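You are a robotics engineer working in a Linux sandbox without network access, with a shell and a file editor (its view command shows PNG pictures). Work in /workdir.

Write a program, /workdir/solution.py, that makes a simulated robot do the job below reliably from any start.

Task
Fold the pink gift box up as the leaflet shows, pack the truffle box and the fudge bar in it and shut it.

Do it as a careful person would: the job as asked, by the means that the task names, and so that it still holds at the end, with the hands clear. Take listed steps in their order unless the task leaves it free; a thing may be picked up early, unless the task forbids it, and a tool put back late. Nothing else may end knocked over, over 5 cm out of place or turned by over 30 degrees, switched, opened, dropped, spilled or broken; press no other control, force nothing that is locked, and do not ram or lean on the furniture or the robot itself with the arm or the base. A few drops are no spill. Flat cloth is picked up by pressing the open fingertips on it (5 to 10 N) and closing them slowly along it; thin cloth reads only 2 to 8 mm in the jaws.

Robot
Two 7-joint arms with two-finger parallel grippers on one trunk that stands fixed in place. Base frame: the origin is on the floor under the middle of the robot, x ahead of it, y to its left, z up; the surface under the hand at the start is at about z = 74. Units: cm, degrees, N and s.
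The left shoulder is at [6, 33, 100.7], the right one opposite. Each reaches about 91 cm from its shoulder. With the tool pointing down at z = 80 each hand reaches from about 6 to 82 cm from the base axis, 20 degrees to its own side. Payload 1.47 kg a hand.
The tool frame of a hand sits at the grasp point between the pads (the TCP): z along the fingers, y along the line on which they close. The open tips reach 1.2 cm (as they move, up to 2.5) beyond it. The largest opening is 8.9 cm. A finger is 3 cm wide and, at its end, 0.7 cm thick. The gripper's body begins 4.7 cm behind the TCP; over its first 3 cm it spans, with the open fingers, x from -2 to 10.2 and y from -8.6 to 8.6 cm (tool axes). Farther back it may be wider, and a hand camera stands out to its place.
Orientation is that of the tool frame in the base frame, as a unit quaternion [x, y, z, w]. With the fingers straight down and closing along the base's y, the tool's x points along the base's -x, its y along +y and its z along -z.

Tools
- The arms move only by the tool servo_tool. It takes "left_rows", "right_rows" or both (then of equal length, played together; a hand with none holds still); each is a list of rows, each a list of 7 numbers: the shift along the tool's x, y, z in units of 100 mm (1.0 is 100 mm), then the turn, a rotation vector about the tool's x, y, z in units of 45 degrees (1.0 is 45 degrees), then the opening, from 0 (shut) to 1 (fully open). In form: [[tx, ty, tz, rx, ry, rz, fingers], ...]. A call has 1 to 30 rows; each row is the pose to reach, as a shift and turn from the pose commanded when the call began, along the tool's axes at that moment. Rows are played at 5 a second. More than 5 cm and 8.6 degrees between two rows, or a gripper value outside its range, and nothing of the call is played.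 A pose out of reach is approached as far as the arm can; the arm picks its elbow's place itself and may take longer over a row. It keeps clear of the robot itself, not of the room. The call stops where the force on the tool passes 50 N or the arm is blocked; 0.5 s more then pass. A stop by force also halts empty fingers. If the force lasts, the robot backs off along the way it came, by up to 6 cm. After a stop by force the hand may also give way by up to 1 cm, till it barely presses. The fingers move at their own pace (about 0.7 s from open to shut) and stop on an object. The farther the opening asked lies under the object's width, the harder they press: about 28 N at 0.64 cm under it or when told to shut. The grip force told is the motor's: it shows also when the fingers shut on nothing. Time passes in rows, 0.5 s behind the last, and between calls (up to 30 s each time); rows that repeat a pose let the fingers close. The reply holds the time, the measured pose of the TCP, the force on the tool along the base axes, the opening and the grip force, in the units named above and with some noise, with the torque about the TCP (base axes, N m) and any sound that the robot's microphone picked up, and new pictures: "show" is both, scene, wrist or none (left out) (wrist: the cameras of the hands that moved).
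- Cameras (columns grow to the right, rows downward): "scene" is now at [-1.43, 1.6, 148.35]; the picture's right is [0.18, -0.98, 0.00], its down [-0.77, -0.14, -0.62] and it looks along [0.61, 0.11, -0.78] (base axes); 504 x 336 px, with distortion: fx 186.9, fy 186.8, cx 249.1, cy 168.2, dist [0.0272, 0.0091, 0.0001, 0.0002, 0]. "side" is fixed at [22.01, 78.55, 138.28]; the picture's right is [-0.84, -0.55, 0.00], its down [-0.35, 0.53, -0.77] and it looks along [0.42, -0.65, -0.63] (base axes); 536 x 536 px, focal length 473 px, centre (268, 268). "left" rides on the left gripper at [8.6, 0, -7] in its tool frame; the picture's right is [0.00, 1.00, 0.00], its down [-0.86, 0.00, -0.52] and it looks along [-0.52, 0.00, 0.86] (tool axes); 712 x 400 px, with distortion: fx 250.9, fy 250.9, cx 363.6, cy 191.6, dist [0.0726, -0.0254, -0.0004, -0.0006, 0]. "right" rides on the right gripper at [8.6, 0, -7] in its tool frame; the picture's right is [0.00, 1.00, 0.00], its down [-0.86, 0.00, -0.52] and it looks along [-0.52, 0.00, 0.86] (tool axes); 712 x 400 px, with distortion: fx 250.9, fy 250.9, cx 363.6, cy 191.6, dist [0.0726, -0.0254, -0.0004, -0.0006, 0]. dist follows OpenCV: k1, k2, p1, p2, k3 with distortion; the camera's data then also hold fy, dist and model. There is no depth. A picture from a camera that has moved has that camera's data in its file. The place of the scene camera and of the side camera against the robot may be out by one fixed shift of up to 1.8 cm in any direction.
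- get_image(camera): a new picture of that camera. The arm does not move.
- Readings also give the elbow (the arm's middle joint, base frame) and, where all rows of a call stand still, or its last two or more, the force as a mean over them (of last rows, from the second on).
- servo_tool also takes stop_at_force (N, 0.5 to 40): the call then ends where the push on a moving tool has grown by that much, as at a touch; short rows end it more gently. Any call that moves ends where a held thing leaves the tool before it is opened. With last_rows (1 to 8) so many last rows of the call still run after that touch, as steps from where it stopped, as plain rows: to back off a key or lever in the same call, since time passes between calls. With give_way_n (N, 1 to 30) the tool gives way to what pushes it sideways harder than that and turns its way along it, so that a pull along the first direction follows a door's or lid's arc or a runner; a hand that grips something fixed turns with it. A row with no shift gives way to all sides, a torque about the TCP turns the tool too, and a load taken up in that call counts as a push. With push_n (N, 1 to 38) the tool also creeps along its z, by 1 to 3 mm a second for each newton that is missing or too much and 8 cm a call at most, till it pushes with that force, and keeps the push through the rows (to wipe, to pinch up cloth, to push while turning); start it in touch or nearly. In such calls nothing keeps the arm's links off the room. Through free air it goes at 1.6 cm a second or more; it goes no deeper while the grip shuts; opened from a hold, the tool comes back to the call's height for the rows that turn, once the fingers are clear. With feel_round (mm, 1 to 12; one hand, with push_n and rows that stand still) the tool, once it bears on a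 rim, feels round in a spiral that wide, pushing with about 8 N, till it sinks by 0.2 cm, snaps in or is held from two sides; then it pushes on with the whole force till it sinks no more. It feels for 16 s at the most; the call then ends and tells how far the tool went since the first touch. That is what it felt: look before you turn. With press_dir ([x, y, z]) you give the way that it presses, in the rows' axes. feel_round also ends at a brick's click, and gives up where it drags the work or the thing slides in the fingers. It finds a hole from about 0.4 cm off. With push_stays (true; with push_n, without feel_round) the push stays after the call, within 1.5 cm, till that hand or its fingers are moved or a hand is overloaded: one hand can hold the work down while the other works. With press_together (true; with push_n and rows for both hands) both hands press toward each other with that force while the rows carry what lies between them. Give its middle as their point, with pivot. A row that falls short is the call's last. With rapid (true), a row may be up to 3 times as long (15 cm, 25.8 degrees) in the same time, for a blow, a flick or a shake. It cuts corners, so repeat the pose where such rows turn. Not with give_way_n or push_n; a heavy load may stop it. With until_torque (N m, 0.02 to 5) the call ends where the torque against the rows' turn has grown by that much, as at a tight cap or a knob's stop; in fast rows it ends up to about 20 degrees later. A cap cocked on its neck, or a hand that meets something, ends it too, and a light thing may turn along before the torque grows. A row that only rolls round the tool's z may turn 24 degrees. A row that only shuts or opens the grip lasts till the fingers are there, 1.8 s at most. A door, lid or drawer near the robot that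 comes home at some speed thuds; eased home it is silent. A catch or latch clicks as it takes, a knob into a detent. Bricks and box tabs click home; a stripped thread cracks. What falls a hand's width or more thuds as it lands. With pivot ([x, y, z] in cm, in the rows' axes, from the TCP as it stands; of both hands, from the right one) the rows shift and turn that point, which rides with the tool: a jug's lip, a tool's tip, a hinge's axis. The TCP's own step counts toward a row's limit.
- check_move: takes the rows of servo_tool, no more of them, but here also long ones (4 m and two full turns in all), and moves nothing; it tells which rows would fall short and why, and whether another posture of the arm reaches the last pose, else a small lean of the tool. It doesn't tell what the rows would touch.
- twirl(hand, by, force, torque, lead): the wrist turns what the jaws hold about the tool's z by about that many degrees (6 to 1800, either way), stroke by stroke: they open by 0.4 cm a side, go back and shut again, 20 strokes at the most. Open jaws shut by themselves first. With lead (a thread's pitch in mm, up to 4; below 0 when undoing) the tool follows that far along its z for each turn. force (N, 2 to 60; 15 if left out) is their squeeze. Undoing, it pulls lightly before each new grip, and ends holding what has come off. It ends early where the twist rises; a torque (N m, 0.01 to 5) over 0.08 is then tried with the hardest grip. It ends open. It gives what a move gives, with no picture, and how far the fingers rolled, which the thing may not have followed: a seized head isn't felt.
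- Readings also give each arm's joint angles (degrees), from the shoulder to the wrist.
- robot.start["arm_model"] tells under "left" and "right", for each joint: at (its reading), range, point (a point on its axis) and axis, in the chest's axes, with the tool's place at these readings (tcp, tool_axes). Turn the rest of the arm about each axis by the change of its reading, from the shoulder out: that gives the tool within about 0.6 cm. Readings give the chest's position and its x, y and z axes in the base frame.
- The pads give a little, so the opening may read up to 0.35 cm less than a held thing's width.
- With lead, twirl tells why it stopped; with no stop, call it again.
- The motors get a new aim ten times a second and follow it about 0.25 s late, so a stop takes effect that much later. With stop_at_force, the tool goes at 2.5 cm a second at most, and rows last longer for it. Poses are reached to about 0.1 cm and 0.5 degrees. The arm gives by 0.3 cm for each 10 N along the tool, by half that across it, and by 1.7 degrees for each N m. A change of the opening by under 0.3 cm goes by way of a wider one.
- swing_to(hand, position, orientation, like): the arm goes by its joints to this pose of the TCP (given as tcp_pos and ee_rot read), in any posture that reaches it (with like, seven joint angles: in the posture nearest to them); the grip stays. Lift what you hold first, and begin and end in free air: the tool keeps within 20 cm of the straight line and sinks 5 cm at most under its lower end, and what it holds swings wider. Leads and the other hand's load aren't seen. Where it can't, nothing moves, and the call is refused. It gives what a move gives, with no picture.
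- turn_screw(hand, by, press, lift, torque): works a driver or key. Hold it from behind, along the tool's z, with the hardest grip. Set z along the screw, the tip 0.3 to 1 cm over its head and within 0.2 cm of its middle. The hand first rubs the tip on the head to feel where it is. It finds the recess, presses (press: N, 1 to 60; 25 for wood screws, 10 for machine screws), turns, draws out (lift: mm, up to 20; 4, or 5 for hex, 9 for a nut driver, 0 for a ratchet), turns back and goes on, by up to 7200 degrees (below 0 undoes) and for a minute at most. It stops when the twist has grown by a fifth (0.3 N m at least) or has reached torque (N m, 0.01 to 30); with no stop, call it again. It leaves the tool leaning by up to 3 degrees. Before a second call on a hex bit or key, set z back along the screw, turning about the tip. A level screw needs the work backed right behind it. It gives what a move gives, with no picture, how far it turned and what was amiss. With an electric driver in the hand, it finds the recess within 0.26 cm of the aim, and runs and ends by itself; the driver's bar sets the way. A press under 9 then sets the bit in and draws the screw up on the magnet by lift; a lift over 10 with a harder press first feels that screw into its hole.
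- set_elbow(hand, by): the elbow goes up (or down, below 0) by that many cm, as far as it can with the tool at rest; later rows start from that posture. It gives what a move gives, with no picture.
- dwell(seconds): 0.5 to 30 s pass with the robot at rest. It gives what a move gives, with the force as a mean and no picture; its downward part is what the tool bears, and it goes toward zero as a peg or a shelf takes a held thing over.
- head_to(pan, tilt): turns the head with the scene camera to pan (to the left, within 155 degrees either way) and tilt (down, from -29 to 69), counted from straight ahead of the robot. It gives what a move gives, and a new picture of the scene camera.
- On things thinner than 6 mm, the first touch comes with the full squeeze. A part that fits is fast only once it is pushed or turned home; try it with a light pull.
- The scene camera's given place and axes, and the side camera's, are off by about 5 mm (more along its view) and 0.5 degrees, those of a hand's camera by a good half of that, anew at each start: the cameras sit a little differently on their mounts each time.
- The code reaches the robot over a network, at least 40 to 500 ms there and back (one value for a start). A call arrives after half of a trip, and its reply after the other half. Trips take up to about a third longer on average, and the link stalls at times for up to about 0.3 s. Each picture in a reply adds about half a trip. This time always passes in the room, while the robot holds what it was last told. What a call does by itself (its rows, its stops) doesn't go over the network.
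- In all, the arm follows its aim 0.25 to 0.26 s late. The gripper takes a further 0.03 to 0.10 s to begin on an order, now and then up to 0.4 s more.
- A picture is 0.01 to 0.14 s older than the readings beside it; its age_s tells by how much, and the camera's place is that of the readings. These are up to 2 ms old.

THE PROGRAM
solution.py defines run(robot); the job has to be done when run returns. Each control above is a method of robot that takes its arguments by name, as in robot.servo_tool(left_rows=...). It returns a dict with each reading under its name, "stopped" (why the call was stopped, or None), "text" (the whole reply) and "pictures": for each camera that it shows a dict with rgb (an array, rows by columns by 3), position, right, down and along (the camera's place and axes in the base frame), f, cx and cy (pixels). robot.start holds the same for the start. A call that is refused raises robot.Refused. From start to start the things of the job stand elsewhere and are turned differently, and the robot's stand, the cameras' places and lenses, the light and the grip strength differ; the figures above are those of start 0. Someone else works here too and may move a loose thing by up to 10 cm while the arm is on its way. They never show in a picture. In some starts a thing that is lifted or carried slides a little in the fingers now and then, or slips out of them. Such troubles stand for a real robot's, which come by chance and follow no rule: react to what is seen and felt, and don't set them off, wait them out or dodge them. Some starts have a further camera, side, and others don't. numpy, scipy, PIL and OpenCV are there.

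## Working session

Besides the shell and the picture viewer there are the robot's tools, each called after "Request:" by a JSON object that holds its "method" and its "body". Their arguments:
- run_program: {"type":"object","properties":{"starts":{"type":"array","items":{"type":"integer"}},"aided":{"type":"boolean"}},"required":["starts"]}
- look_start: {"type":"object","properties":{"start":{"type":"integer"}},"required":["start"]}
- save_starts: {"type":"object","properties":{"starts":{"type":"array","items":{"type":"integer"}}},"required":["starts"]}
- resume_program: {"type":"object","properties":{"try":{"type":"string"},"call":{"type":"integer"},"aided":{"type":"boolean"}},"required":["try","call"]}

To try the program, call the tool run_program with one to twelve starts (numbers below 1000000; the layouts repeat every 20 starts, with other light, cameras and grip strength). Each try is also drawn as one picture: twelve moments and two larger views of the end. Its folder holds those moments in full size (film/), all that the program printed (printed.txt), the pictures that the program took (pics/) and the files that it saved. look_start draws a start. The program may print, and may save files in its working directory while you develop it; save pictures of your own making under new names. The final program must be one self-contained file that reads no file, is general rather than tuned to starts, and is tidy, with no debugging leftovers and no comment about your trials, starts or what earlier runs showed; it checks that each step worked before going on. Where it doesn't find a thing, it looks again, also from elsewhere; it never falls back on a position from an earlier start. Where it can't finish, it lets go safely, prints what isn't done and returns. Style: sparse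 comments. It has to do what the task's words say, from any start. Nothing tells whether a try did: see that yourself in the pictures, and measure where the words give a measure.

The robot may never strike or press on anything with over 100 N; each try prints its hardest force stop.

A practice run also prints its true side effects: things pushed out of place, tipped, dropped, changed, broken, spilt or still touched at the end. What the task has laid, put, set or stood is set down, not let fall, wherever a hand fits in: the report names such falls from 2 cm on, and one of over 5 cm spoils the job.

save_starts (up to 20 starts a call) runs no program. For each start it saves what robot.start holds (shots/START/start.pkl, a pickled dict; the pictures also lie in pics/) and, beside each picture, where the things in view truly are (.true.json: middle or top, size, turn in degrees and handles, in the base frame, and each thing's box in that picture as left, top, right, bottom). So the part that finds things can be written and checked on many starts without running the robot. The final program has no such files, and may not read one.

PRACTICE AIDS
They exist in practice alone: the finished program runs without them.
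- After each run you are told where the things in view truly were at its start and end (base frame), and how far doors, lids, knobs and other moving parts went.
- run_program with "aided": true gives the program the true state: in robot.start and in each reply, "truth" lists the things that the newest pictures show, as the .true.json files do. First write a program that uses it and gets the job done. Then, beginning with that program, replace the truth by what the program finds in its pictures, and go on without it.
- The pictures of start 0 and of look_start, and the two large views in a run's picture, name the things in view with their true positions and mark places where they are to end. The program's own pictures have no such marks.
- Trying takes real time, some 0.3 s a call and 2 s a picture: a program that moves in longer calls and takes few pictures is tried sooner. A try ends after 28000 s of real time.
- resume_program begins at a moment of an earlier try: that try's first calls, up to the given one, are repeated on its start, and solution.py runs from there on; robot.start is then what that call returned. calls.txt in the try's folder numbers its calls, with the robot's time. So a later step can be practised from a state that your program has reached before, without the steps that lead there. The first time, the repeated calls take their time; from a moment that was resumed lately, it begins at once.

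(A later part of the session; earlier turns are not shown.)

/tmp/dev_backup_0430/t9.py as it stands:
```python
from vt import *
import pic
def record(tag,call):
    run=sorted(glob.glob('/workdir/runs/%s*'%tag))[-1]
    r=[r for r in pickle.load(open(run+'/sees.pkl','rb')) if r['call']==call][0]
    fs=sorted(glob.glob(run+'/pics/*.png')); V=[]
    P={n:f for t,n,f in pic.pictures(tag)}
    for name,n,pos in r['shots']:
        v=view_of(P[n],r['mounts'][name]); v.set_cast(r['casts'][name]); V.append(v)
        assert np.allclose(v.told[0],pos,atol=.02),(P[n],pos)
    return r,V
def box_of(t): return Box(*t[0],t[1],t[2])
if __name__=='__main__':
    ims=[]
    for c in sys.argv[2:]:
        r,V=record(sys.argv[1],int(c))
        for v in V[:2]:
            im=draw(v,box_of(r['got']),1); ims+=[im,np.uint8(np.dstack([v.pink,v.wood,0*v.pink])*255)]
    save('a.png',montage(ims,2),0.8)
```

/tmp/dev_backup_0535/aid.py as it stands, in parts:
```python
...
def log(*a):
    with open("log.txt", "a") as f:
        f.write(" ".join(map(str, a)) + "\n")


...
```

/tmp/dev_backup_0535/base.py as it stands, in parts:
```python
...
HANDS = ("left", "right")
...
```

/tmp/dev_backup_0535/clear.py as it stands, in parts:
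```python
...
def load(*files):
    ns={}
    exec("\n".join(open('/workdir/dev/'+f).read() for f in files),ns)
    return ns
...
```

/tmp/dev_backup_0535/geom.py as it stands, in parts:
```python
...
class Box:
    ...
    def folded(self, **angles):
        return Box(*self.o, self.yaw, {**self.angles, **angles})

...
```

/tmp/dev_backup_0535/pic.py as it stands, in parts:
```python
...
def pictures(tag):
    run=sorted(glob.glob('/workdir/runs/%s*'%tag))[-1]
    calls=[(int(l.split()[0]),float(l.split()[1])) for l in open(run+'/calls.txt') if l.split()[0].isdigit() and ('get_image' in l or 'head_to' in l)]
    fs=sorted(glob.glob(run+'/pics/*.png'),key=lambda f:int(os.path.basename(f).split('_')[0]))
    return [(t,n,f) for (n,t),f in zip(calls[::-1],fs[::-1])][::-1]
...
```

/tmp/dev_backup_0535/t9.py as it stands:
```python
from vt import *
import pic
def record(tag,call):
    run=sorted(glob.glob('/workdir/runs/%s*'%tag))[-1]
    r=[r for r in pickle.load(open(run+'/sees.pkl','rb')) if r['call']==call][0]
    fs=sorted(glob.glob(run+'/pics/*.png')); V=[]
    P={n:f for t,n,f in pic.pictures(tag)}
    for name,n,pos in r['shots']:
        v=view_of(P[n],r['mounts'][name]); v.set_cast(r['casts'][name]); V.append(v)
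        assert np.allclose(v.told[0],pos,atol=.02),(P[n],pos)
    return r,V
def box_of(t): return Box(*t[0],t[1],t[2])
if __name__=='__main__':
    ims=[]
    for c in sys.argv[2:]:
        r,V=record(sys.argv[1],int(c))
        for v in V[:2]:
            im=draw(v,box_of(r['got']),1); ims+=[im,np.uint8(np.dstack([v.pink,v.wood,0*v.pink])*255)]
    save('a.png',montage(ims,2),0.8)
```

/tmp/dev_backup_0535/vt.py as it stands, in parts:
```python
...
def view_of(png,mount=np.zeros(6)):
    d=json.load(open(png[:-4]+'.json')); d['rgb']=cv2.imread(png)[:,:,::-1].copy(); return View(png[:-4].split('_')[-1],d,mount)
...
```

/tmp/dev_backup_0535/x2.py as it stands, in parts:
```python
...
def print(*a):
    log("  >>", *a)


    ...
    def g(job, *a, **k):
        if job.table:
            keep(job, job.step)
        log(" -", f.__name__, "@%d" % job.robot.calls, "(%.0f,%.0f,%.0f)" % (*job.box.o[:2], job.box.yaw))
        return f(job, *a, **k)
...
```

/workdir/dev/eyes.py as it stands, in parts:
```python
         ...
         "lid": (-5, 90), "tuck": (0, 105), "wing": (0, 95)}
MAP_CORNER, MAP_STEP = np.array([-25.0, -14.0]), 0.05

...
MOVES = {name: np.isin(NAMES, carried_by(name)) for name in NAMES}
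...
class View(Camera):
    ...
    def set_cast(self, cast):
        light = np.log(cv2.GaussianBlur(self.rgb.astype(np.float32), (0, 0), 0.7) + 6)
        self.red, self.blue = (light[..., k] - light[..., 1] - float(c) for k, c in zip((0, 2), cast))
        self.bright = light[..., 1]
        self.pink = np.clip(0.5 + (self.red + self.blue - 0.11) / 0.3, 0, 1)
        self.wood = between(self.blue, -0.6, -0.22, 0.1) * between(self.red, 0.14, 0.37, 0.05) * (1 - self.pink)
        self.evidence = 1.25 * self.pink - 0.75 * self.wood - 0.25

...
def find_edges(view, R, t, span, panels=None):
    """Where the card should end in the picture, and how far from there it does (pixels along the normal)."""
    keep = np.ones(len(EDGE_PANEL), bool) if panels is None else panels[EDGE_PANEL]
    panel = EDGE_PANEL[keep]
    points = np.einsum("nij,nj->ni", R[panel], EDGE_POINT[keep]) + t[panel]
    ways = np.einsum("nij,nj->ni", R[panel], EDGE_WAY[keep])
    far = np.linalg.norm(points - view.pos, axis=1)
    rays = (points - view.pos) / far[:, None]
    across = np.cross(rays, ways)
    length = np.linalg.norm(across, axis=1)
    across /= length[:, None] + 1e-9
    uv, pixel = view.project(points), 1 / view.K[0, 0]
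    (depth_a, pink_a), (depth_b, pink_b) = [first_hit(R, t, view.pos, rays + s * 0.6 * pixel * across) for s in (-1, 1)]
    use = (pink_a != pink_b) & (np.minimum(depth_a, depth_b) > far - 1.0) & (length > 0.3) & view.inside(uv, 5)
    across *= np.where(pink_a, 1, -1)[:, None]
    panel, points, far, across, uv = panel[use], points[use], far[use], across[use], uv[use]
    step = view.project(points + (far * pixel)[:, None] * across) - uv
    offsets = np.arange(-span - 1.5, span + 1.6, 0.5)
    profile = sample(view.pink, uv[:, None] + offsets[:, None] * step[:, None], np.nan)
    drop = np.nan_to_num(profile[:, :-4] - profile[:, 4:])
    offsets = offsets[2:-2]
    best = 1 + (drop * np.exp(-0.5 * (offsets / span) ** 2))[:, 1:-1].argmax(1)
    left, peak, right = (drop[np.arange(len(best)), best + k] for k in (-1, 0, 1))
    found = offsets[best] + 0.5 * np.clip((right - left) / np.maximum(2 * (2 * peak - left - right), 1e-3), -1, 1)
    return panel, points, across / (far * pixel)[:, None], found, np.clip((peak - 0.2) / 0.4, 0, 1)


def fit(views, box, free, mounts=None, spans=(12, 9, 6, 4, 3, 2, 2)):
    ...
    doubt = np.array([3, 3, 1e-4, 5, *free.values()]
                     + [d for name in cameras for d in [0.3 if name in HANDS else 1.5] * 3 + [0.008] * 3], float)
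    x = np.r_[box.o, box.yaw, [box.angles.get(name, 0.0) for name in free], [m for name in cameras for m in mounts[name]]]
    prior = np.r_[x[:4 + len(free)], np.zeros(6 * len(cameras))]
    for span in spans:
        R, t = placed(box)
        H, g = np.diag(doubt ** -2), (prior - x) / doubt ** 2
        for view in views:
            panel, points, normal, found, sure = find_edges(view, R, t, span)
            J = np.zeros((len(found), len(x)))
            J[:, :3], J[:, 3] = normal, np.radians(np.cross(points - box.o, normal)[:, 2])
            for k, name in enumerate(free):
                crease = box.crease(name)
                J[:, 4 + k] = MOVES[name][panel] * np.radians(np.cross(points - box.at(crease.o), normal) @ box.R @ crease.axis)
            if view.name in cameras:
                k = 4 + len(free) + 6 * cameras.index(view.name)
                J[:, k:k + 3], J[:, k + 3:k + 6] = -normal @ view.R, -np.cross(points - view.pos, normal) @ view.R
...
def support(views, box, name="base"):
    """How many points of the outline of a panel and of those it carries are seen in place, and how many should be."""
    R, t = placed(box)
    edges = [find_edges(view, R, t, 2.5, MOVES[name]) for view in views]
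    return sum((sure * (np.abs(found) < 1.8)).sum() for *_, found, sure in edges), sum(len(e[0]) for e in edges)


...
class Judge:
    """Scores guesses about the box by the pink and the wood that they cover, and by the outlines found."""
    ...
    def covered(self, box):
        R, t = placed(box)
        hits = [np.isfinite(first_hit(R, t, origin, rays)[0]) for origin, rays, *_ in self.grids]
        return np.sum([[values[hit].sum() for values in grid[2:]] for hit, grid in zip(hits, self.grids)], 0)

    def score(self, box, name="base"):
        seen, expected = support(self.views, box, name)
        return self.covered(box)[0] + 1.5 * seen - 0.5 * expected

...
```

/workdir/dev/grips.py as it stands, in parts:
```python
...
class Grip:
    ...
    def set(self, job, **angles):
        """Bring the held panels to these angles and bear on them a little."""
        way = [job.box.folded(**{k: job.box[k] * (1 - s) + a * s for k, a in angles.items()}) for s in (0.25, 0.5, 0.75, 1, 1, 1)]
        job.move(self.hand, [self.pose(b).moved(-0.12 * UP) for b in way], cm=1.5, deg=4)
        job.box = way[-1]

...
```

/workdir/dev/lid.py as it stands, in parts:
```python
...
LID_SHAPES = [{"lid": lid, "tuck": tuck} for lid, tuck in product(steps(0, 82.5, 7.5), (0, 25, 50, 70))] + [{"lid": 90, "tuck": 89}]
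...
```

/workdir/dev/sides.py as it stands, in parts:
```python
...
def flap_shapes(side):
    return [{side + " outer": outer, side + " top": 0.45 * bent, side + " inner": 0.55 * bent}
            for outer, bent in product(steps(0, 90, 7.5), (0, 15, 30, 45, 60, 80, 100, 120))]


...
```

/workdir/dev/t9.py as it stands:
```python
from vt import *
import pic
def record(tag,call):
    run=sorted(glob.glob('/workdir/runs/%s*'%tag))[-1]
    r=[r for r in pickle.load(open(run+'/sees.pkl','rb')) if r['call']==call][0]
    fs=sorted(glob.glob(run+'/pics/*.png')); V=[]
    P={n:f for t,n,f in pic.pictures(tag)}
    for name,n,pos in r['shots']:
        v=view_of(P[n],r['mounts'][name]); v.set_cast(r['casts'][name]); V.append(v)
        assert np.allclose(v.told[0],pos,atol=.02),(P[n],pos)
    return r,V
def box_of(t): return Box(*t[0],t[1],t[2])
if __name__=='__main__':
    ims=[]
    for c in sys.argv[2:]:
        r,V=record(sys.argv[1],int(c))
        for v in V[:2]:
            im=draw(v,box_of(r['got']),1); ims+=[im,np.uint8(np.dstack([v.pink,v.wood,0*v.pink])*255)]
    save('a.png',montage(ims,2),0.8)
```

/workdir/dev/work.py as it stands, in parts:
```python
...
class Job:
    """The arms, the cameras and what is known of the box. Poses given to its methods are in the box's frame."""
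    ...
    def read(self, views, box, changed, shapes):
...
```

View /workdir/pics/a.png

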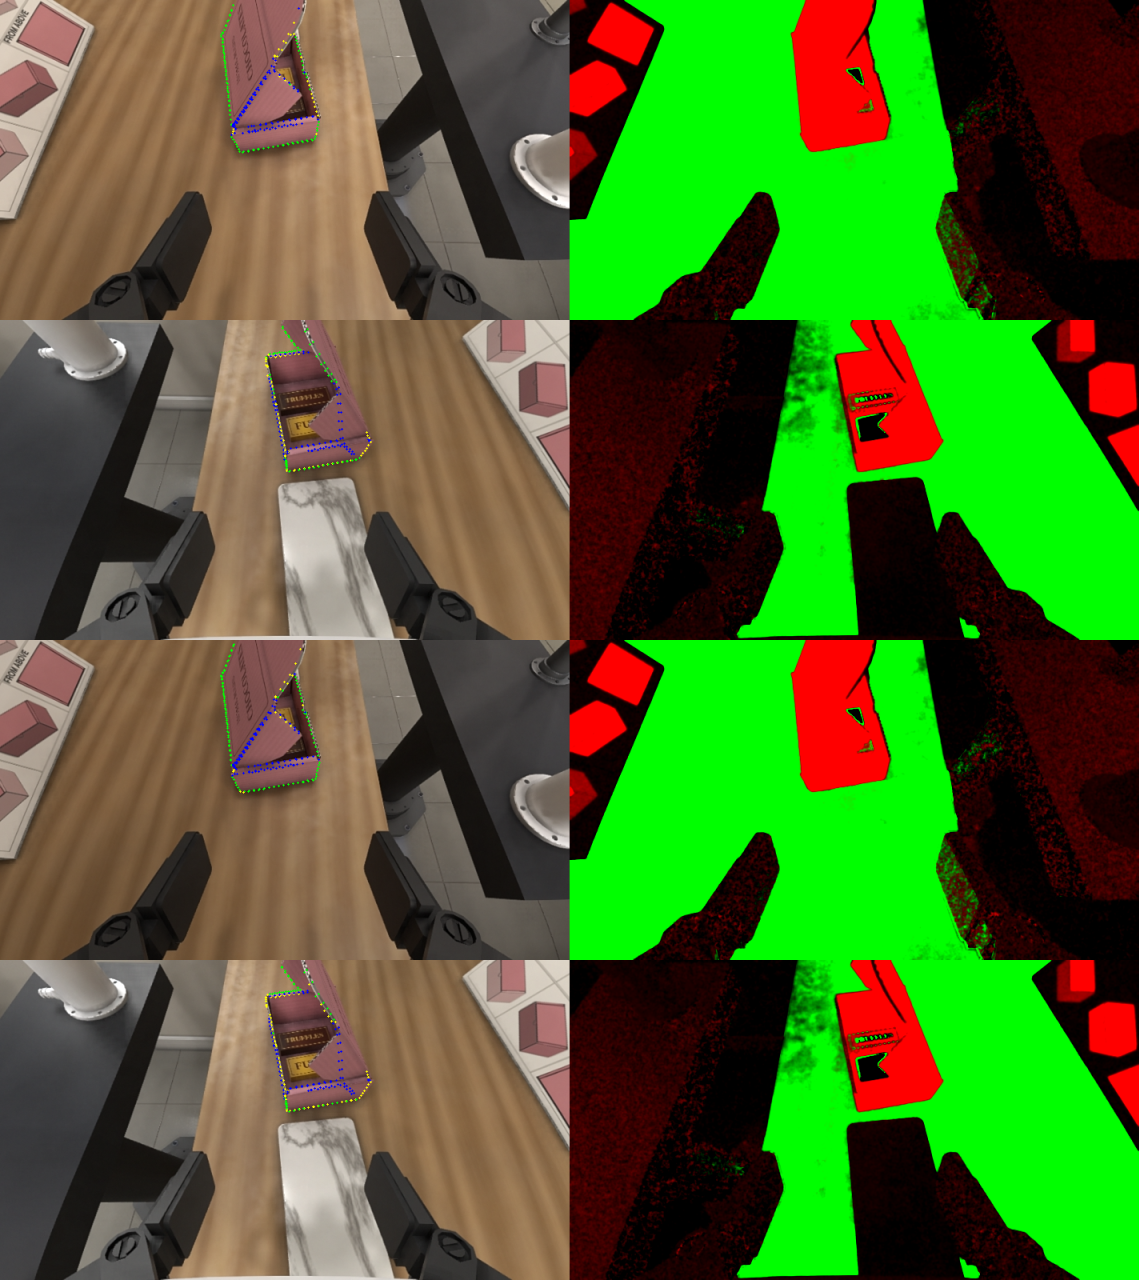

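```bash
cd /workdir/dev; cat vt.py; cat > t30.py <<'E'
from t9 import *
r,V=record('062_start29',326)
got=box_of(r['got']); J=Judge(V,got)
for w in range(0,100,10):
    b=got.folded(**{'right wing':w}); print(w, J.covered(b).round(), support(V,b), support(V,b,'right wing'), round(J.score(b)))
for w in range(0,100,10):
    b=got.folded(**{'right wing':86,'left wing':w}); print(w, J.covered(b).round(), support(V,b), support(V,b,'left wing'), round(J.score(b)))
E
python3 t30.py
```

```text
from tools import *
from clear import load
import time
ns=load('base.py','kin.py','motion.py','geom.py','eyes.py'); globals().update(ns)
np.set_printoptions(precision=2,suppress=True,linewidth=200)
def view_of(png,mount=np.zeros(6)):
    d=json.load(open(png[:-4]+'.json')); d['rgb']=cv2.imread(png)[:,:,::-1].copy(); return View(png[:-4].split('_')[-1],d,mount)
def draw(v,box,k=2,span=2.5):
    im=cv2.resize(v.rgb,None,fx=k,fy=k,interpolation=cv2.INTER_CUBIC); R,t=placed(box)
    panel,P,n,f,s=find_edges(v,R,t,span)
    for p,ff,ss in zip(v.project(P),f,s):
        cv2.circle(im,tuple(np.round((p+.5)*k-.5).astype(int).tolist()),1,(0,255,0) if ss>.4 and abs(ff)<1 else (255,255,0) if ss>.4 else (0,0,255),-1)
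    return im
def show(b): return '%s %.1f '%(b.o,b.yaw)+' '.join('%s=%.0f'%(''.join(w[0] for w in k.split()) if ' ' in k else k,a) for k,a in b.angles.items())
0 [831. 871.  22.] (np.float32(233.84155), 505) (np.float32(1.0), 29) 929
10 [835. 870.  17.] (np.float32(232.84155), 498) (np.float32(0.0), 24) 935
20 [838. 870.  14.] (np.float32(244.84155), 504) (np.float32(5.0), 29) 953
30 [838. 870.  14.] (np.float32(244.84154), 502) (np.float32(5.0), 29) 954
40 [838. 870.  14.] (np.float32(244.84154), 497) (np.float32(5.0), 29) 957
50 [838. 870.  14.] (np.float32(244.84154), 498) (np.float32(5.0), 29) 956
60 [838. 870.  14.] (np.float32(244.84154), 509) (np.float32(5.0), 32) 951
70 [838. 870.  14.] (np.float32(245.68001), 536) (np.float32(5.8384686), 43) 938
80 [838. 870.  14.] (np.float32(248.75487), 540) (np.float32(8.913321), 44) 941
90 [838. 870.  14.] (np.float32(239.84155), 547) (np.float32(0.0), 40) 924
0 [818. 850.  13.] (np.float32(231.6327), 473) (np.float32(2.0), 25) 929
10 [817. 848.  13.] (np.float32(230.6327), 462) (np.float32(1.0), 23) 932
20 [817. 848.  13.] (np.float32(229.6327), 459) (np.float32(0.0), 22) 932
30 [817. 848.  13.] (np.float32(229.6327), 453) (np.float32(0.0), 19) 935
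40 [818. 849.  13.] (np.float32(229.94547), 474) (np.float32(0.31275806), 28) 926
50 [820. 851.  13.] (np.float32(230.68639), 492) (np.float32(0.05368676), 43) 920
60 [826. 857.  13.] (np.float32(230.6327), 498) (np.float32(0.0), 45) 923
70 [832. 863.  13.] (np.float32(231.98277), 520) (np.float32(0.35006967), 48) 920
80 [837. 869.  14.] (np.float32(236.63272), 510) (np.float32(5.0), 35) 937
90 [838. 870.  14.] (np.float32(245.09427), 543) (np.float32(13.461558), 51) 934
```

```bash
cd /workdir/dev; cat pic.py; python3 - <<'E'
import glob,pickle
for f in sorted(glob.glob('/workdir/runs/*/sees.pkl')):
    R=pickle.load(open(f,'rb')); print(f.split('/')[3],len(R),sum(bool(r['args'][0] and (r['args'][0][0] or len(r['args'][0])>1)) for r in R),end=' | ')
E
```

```text
import sys,glob,re
from tools import *
def pictures(tag):
    run=sorted(glob.glob('/workdir/runs/%s*'%tag))[-1]
    calls=[(int(l.split()[0]),float(l.split()[1])) for l in open(run+'/calls.txt') if l.split()[0].isdigit() and ('get_image' in l or 'head_to' in l)]
    fs=sorted(glob.glob(run+'/pics/*.png'),key=lambda f:int(os.path.basename(f).split('_')[0]))
    return [(t,n,f) for (n,t),f in zip(calls[::-1],fs[::-1])][::-1]
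if __name__=='__main__':
    P=pictures(sys.argv[1]); ims=[]
    for spec in sys.argv[3:]:
        t,cam,*crop=spec.split(':')
        tt,n,f=min([p for p in P if p[2].endswith(cam+'.png')],key=lambda p:abs(p[0]-float(t)))
        im=cv2.imread(f)[:,:,::-1]
        if crop:
            x0,y0,x1,y1=map(int,crop[0].split(',')); im=im[y0:y1,x0:x1]
        print(os.path.basename(f),tt,'call',n); ims.append(im)
    save('a.png',montage(ims,2),float(sys.argv[2]))
041_start7 41 19 | 042_start7 20 10 | 046_start7 5 3 | 048_start7 16 5 | 049_start3 42 16 | 049_start9 27 11 | 052_start13 39 15 | 052_start9 9 3 | 055_start6 16 5 | 055_start9 12 4 | 061_start6 12 4 | 061_start9 9 4 | 062_start26 36 12 | 062_start29 39 14 | 
```

```bash
cd /workdir/dev; python3 - <<'E'
s=open('eyes.py').read()
s=s.replace('''    panel, points, far, across, uv = panel[use], points[use], far[use], across[use], uv[use]
''','''    panel, points, far, across, uv = panel[use], points[use], far[use], across[use], uv[use]
    outermost = np.isinf(np.maximum(depth_a, depth_b))[use]
''')
s=s.replace('''found, np.clip((peak - 0.2) / 0.4, 0, 1)
''','''found, np.clip((peak - 0.2) / 0.4, 0, 1), outermost
''')
s=s.replace("panel, points, normal, found, sure = find_edges(view, R, t, span)","panel, points, normal, found, sure, _ = find_edges(view, R, t, span)")
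s=s.replace('''    edges = [find_edges(view, R, t, 2.5, MOVES[name]) for view in views]
    return sum((sure * (np.abs(found) < 1.8)).sum() for *_, found, sure in edges), sum(len(e[0]) for e in edges)
''','''    found, sure, outermost = map(np.concatenate, zip(*[find_edges(view, R, t, 2.5, MOVES[name])[3:] for view in views]))
    seen = sure * (np.abs(found) < 1.8)
    return seen.sum(), (np.maximum(seen, outermost).sum() if VARIANT else len(seen))
''')
s=s.replace('MAP_CORNER, MAP_STEP =','import os; VARIANT=int(os.environ.get("V",1))\nMAP_CORNER, MAP_STEP =')
open('eyes.py','w').write(s)
s=open('vt.py').read().replace("panel,P,n,f,s=find_edges","panel,P,n,f,s,_=find_edges"); open('vt.py','w').write(s)
E
cat > t31.py <<'E'
import os,re
from t9 import *
exec(open('work.py').read()); exec(open('grips.py').read()); exec(open('walls.py').read()); exec(open('sides.py').read()); exec(open('lid.py').read())
def short(k): return ''.join(w[0] for w in k.split()) if ' ' in k else k
n=bad=0; t0=time.time()
for f in sorted(glob.glob('/workdir/runs/*/sees.pkl')):
    run=f.split('/')[3]
    if run[:3] in ('041','042','046'): continue
    R=pickle.load(open(f,'rb')); P={n:f for t,n,f in pic.pictures(run)}
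    tags={int(m.group(2)):m.group(1) for m in re.finditer(r'^  (\w+) .*?\[(\d+) t=',open('/workdir/runs/%s/log.txt'%run).read(),re.M)}
    for r in R:
        a=r['args'][0]; old=box_of(r['old']); true=box_of(r['true']); tag=tags.get(r['call'],'')
        if r['T'].get('pink gift box',{}).get('tilt',0)>3: continue
        tests=[]
        if a and (a[0] or len(a)>1): tests.append(('pos',a[0],a[1:],old))
        got=box_of(r['got'])
        if tag=='scoop_front': tests.append(('neg',{'front':33},(),got))
        if tag=='raise_front' and 25<true['front']<40: tests.append(('neg',{"front": 82, "left front ear": -32, "right front ear": -32},(),got))
        if tag=='raise_back' and true['back']<30: tests.append(('neg',{'back':66},(),got))
        if tag=='fold_ears':
            side=r['shots'][0][0]
            tests.append(('neg',{side+' front ear':87},(),got) if true[side+' front ear']<0 else ('neg',{side+' outer':45},(flap_shapes(side),),got))
        if tag=='pack' and len(r['shots'])==2: tests.append(('neg',{"lid": 32, "left wing": 84, "right wing": 84},(),got))
        if tag=='fold_wings': tests.append(('neg',{"lid": 50, "tuck": 48},(LID_SHAPES,),got))
        if tag=='bend_tuck': tests.append(('neg',{"lid": 90},(LID_SHAPES,),got.folded(tuck=89)))
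        if not tests: continue
        V=[]
        for name,c,pos in r['shots'][:len(r['args'][1].get('cameras',HANDS))]:
            v=view_of(P[c],r['mounts'][name]); v.set_cast(r['casts'][name]); V.append(v)
        job=Job.__new__(Job); job.settled=r['settled']
        for kind,changed,shapes,start in tests:
            box,sure=job.read(V,start,changed,shapes); n+=1
            keys=set(changed)|{k for g in shapes for k in g[0]}
            e=" ".join("%s %.0f/%.0f"%(short(k),box[k],true[k]) for k in sorted(keys) if k in true.angles and abs(box[k]-true[k])>11)
            if e or not sure: bad+=bool(e); print(run,r['call'],tag,kind,e,'' if sure else '?',flush=True)
print(n,bad,round(time.time()-t0))
E
(V=0 OMP_NUM_THREADS=1 python3 t31.py > /tmp/v0.txt 2>&1 & V=1 OMP_NUM_THREADS=1 python3 t31.py > /tmp/v1.txt 2>&1; wait); cat /tmp/v0.txt; echo; cat /tmp/v1.txt
```

```text
049_start3 346 fold_wings pos rw 96/80 
049_start3 352 attempt pos rw 92/80 
049_start9 126 raise_back pos back 23/8 ?
049_start9 126 raise_back neg back 25/8 ?
049_start9 135 raise_back pos back 73/18 ?
049_start9 135 raise_back neg back 73/18 ?
049_start9 138 attempt pos back 52/18 ?
049_start9 149 raise_back pos back 40/18 
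049_start9 149 raise_back neg back 43/18 
049_start9 158 raise_back pos back 77/20 ?
049_start9 158 raise_back neg back 81/20 ?
049_start9 194 fold_ears pos  ?
049_start9 194 fold_ears neg  ?
049_start9 203 fold_ears pos  ?
049_start9 203 fold_ears neg  ?
052_start13 134 fold_ears pos lfe 100/88 
055_start6 123 raise_back pos  ?
055_start9 104 raise_back pos back 72/26 ?
055_start9 104 raise_back neg back 76/26 ?
062_start29 149 fold_ears pos lfe 100/88 
062_start29 326 fold_wings pos rw 20/86 
062_start29 330 attempt pos rw 20/86 
157 17 302

049_start3 346 fold_wings pos rw 96/80 
049_start3 352 attempt pos rw 92/80 
049_start9 126 raise_back pos back 23/8 ?
049_start9 126 raise_back neg back 25/8 ?
049_start9 135 raise_back pos back 73/18 ?
049_start9 135 raise_back neg back 73/18 ?
049_start9 138 attempt pos back 52/18 ?
049_start9 149 raise_back pos back 40/18 
049_start9 149 raise_back neg back 43/18 
049_start9 158 raise_back pos back 77/20 ?
049_start9 158 raise_back neg back 81/20 ?
049_start9 194 fold_ears pos  ?
049_start9 194 fold_ears neg  ?
049_start9 203 fold_ears pos  ?
049_start9 203 fold_ears neg  ?
052_start13 134 fold_ears pos lfe 100/88 
055_start6 123 raise_back pos  ?
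055_start9 104 raise_back pos back 72/26 ?
055_start9 104 raise_back neg back 76/26 ?
062_start26 126 fold_ears pos rfe 99/88 
062_start29 149 fold_ears pos lfe 100/88 
062_start29 330 attempt pos rw 20/86 
157 17 311
```

```bash
cd /workdir/dev; python3 t30.py; grep -n "VARIANT" eyes.py
```

```text
0 [831. 871.  22.] (np.float32(233.84155), np.float32(244.20474)) (np.float32(1.0), np.float32(6.0)) 1060
10 [835. 870.  17.] (np.float32(232.84155), np.float32(244.20474)) (np.float32(0.0), np.float32(2.0)) 1062
20 [838. 870.  14.] (np.float32(244.84155), np.float32(256.20474)) (np.float32(5.0), np.float32(6.0)) 1077
30 [838. 870.  14.] (np.float32(244.84155), np.float32(256.20474)) (np.float32(5.0), np.float32(6.0)) 1077
40 [838. 870.  14.] (np.float32(244.84155), np.float32(255.20474)) (np.float32(5.0), np.float32(5.0)) 1077
50 [838. 870.  14.] (np.float32(244.84155), np.float32(255.20474)) (np.float32(5.0), np.float32(5.0)) 1077
60 [838. 870.  14.] (np.float32(244.84155), np.float32(254.20474)) (np.float32(5.0), np.float32(5.0)) 1078
70 [838. 870.  14.] (np.float32(245.68002), np.float32(255.04321)) (np.float32(5.8384686), np.float32(5.8384686)) 1079
80 [838. 870.  14.] (np.float32(248.75487), np.float32(258.11807)) (np.float32(8.913321), np.float32(8.913321)) 1082
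90 [838. 870.  14.] (np.float32(239.84155), np.float32(249.20477)) (np.float32(0.0), np.float32(0.0)) 1073
0 [818. 850.  13.] (np.float32(231.63272), np.float32(244.99593)) (np.float32(2.0), np.float32(2.0)) 1043
10 [817. 848.  13.] (np.float32(230.6327), np.float32(243.99591)) (np.float32(1.0), np.float32(1.0)) 1041
20 [817. 848.  13.] (np.float32(229.6327), np.float32(242.99591)) (np.float32(0.0), np.float32(0.0)) 1040
30 [817. 848.  13.] (np.float32(229.63269), np.float32(242.99591)) (np.float32(0.0), np.float32(0.0)) 1040
40 [818. 849.  13.] (np.float32(229.94547), np.float32(244.30867)) (np.float32(0.31275806), np.float32(1.3127581)) 1041
50 [820. 851.  13.] (np.float32(230.6864), np.float32(247.0496)) (np.float32(0.05368676), np.float32(3.0536866)) 1043
60 [826. 857.  13.] (np.float32(230.63269), np.float32(248.99591)) (np.float32(0.0), np.float32(5.0)) 1048
70 [832. 863.  13.] (np.float32(231.98277), np.float32(253.346)) (np.float32(0.35006967), np.float32(8.350069)) 1053
80 [837. 869.  14.] (np.float32(236.63269), np.float32(250.99591)) (np.float32(5.0), np.float32(8.0)) 1066
90 [838. 870.  14.] (np.float32(245.09425), np.float32(254.45746)) (np.float32(13.461559), np.float32(13.461559)) 1078
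6:import os; VARIANT=int(os.environ.get("V",1))
185:    return seen.sum(), (np.maximum(seen, outermost).sum() if VARIANT else len(seen))
```

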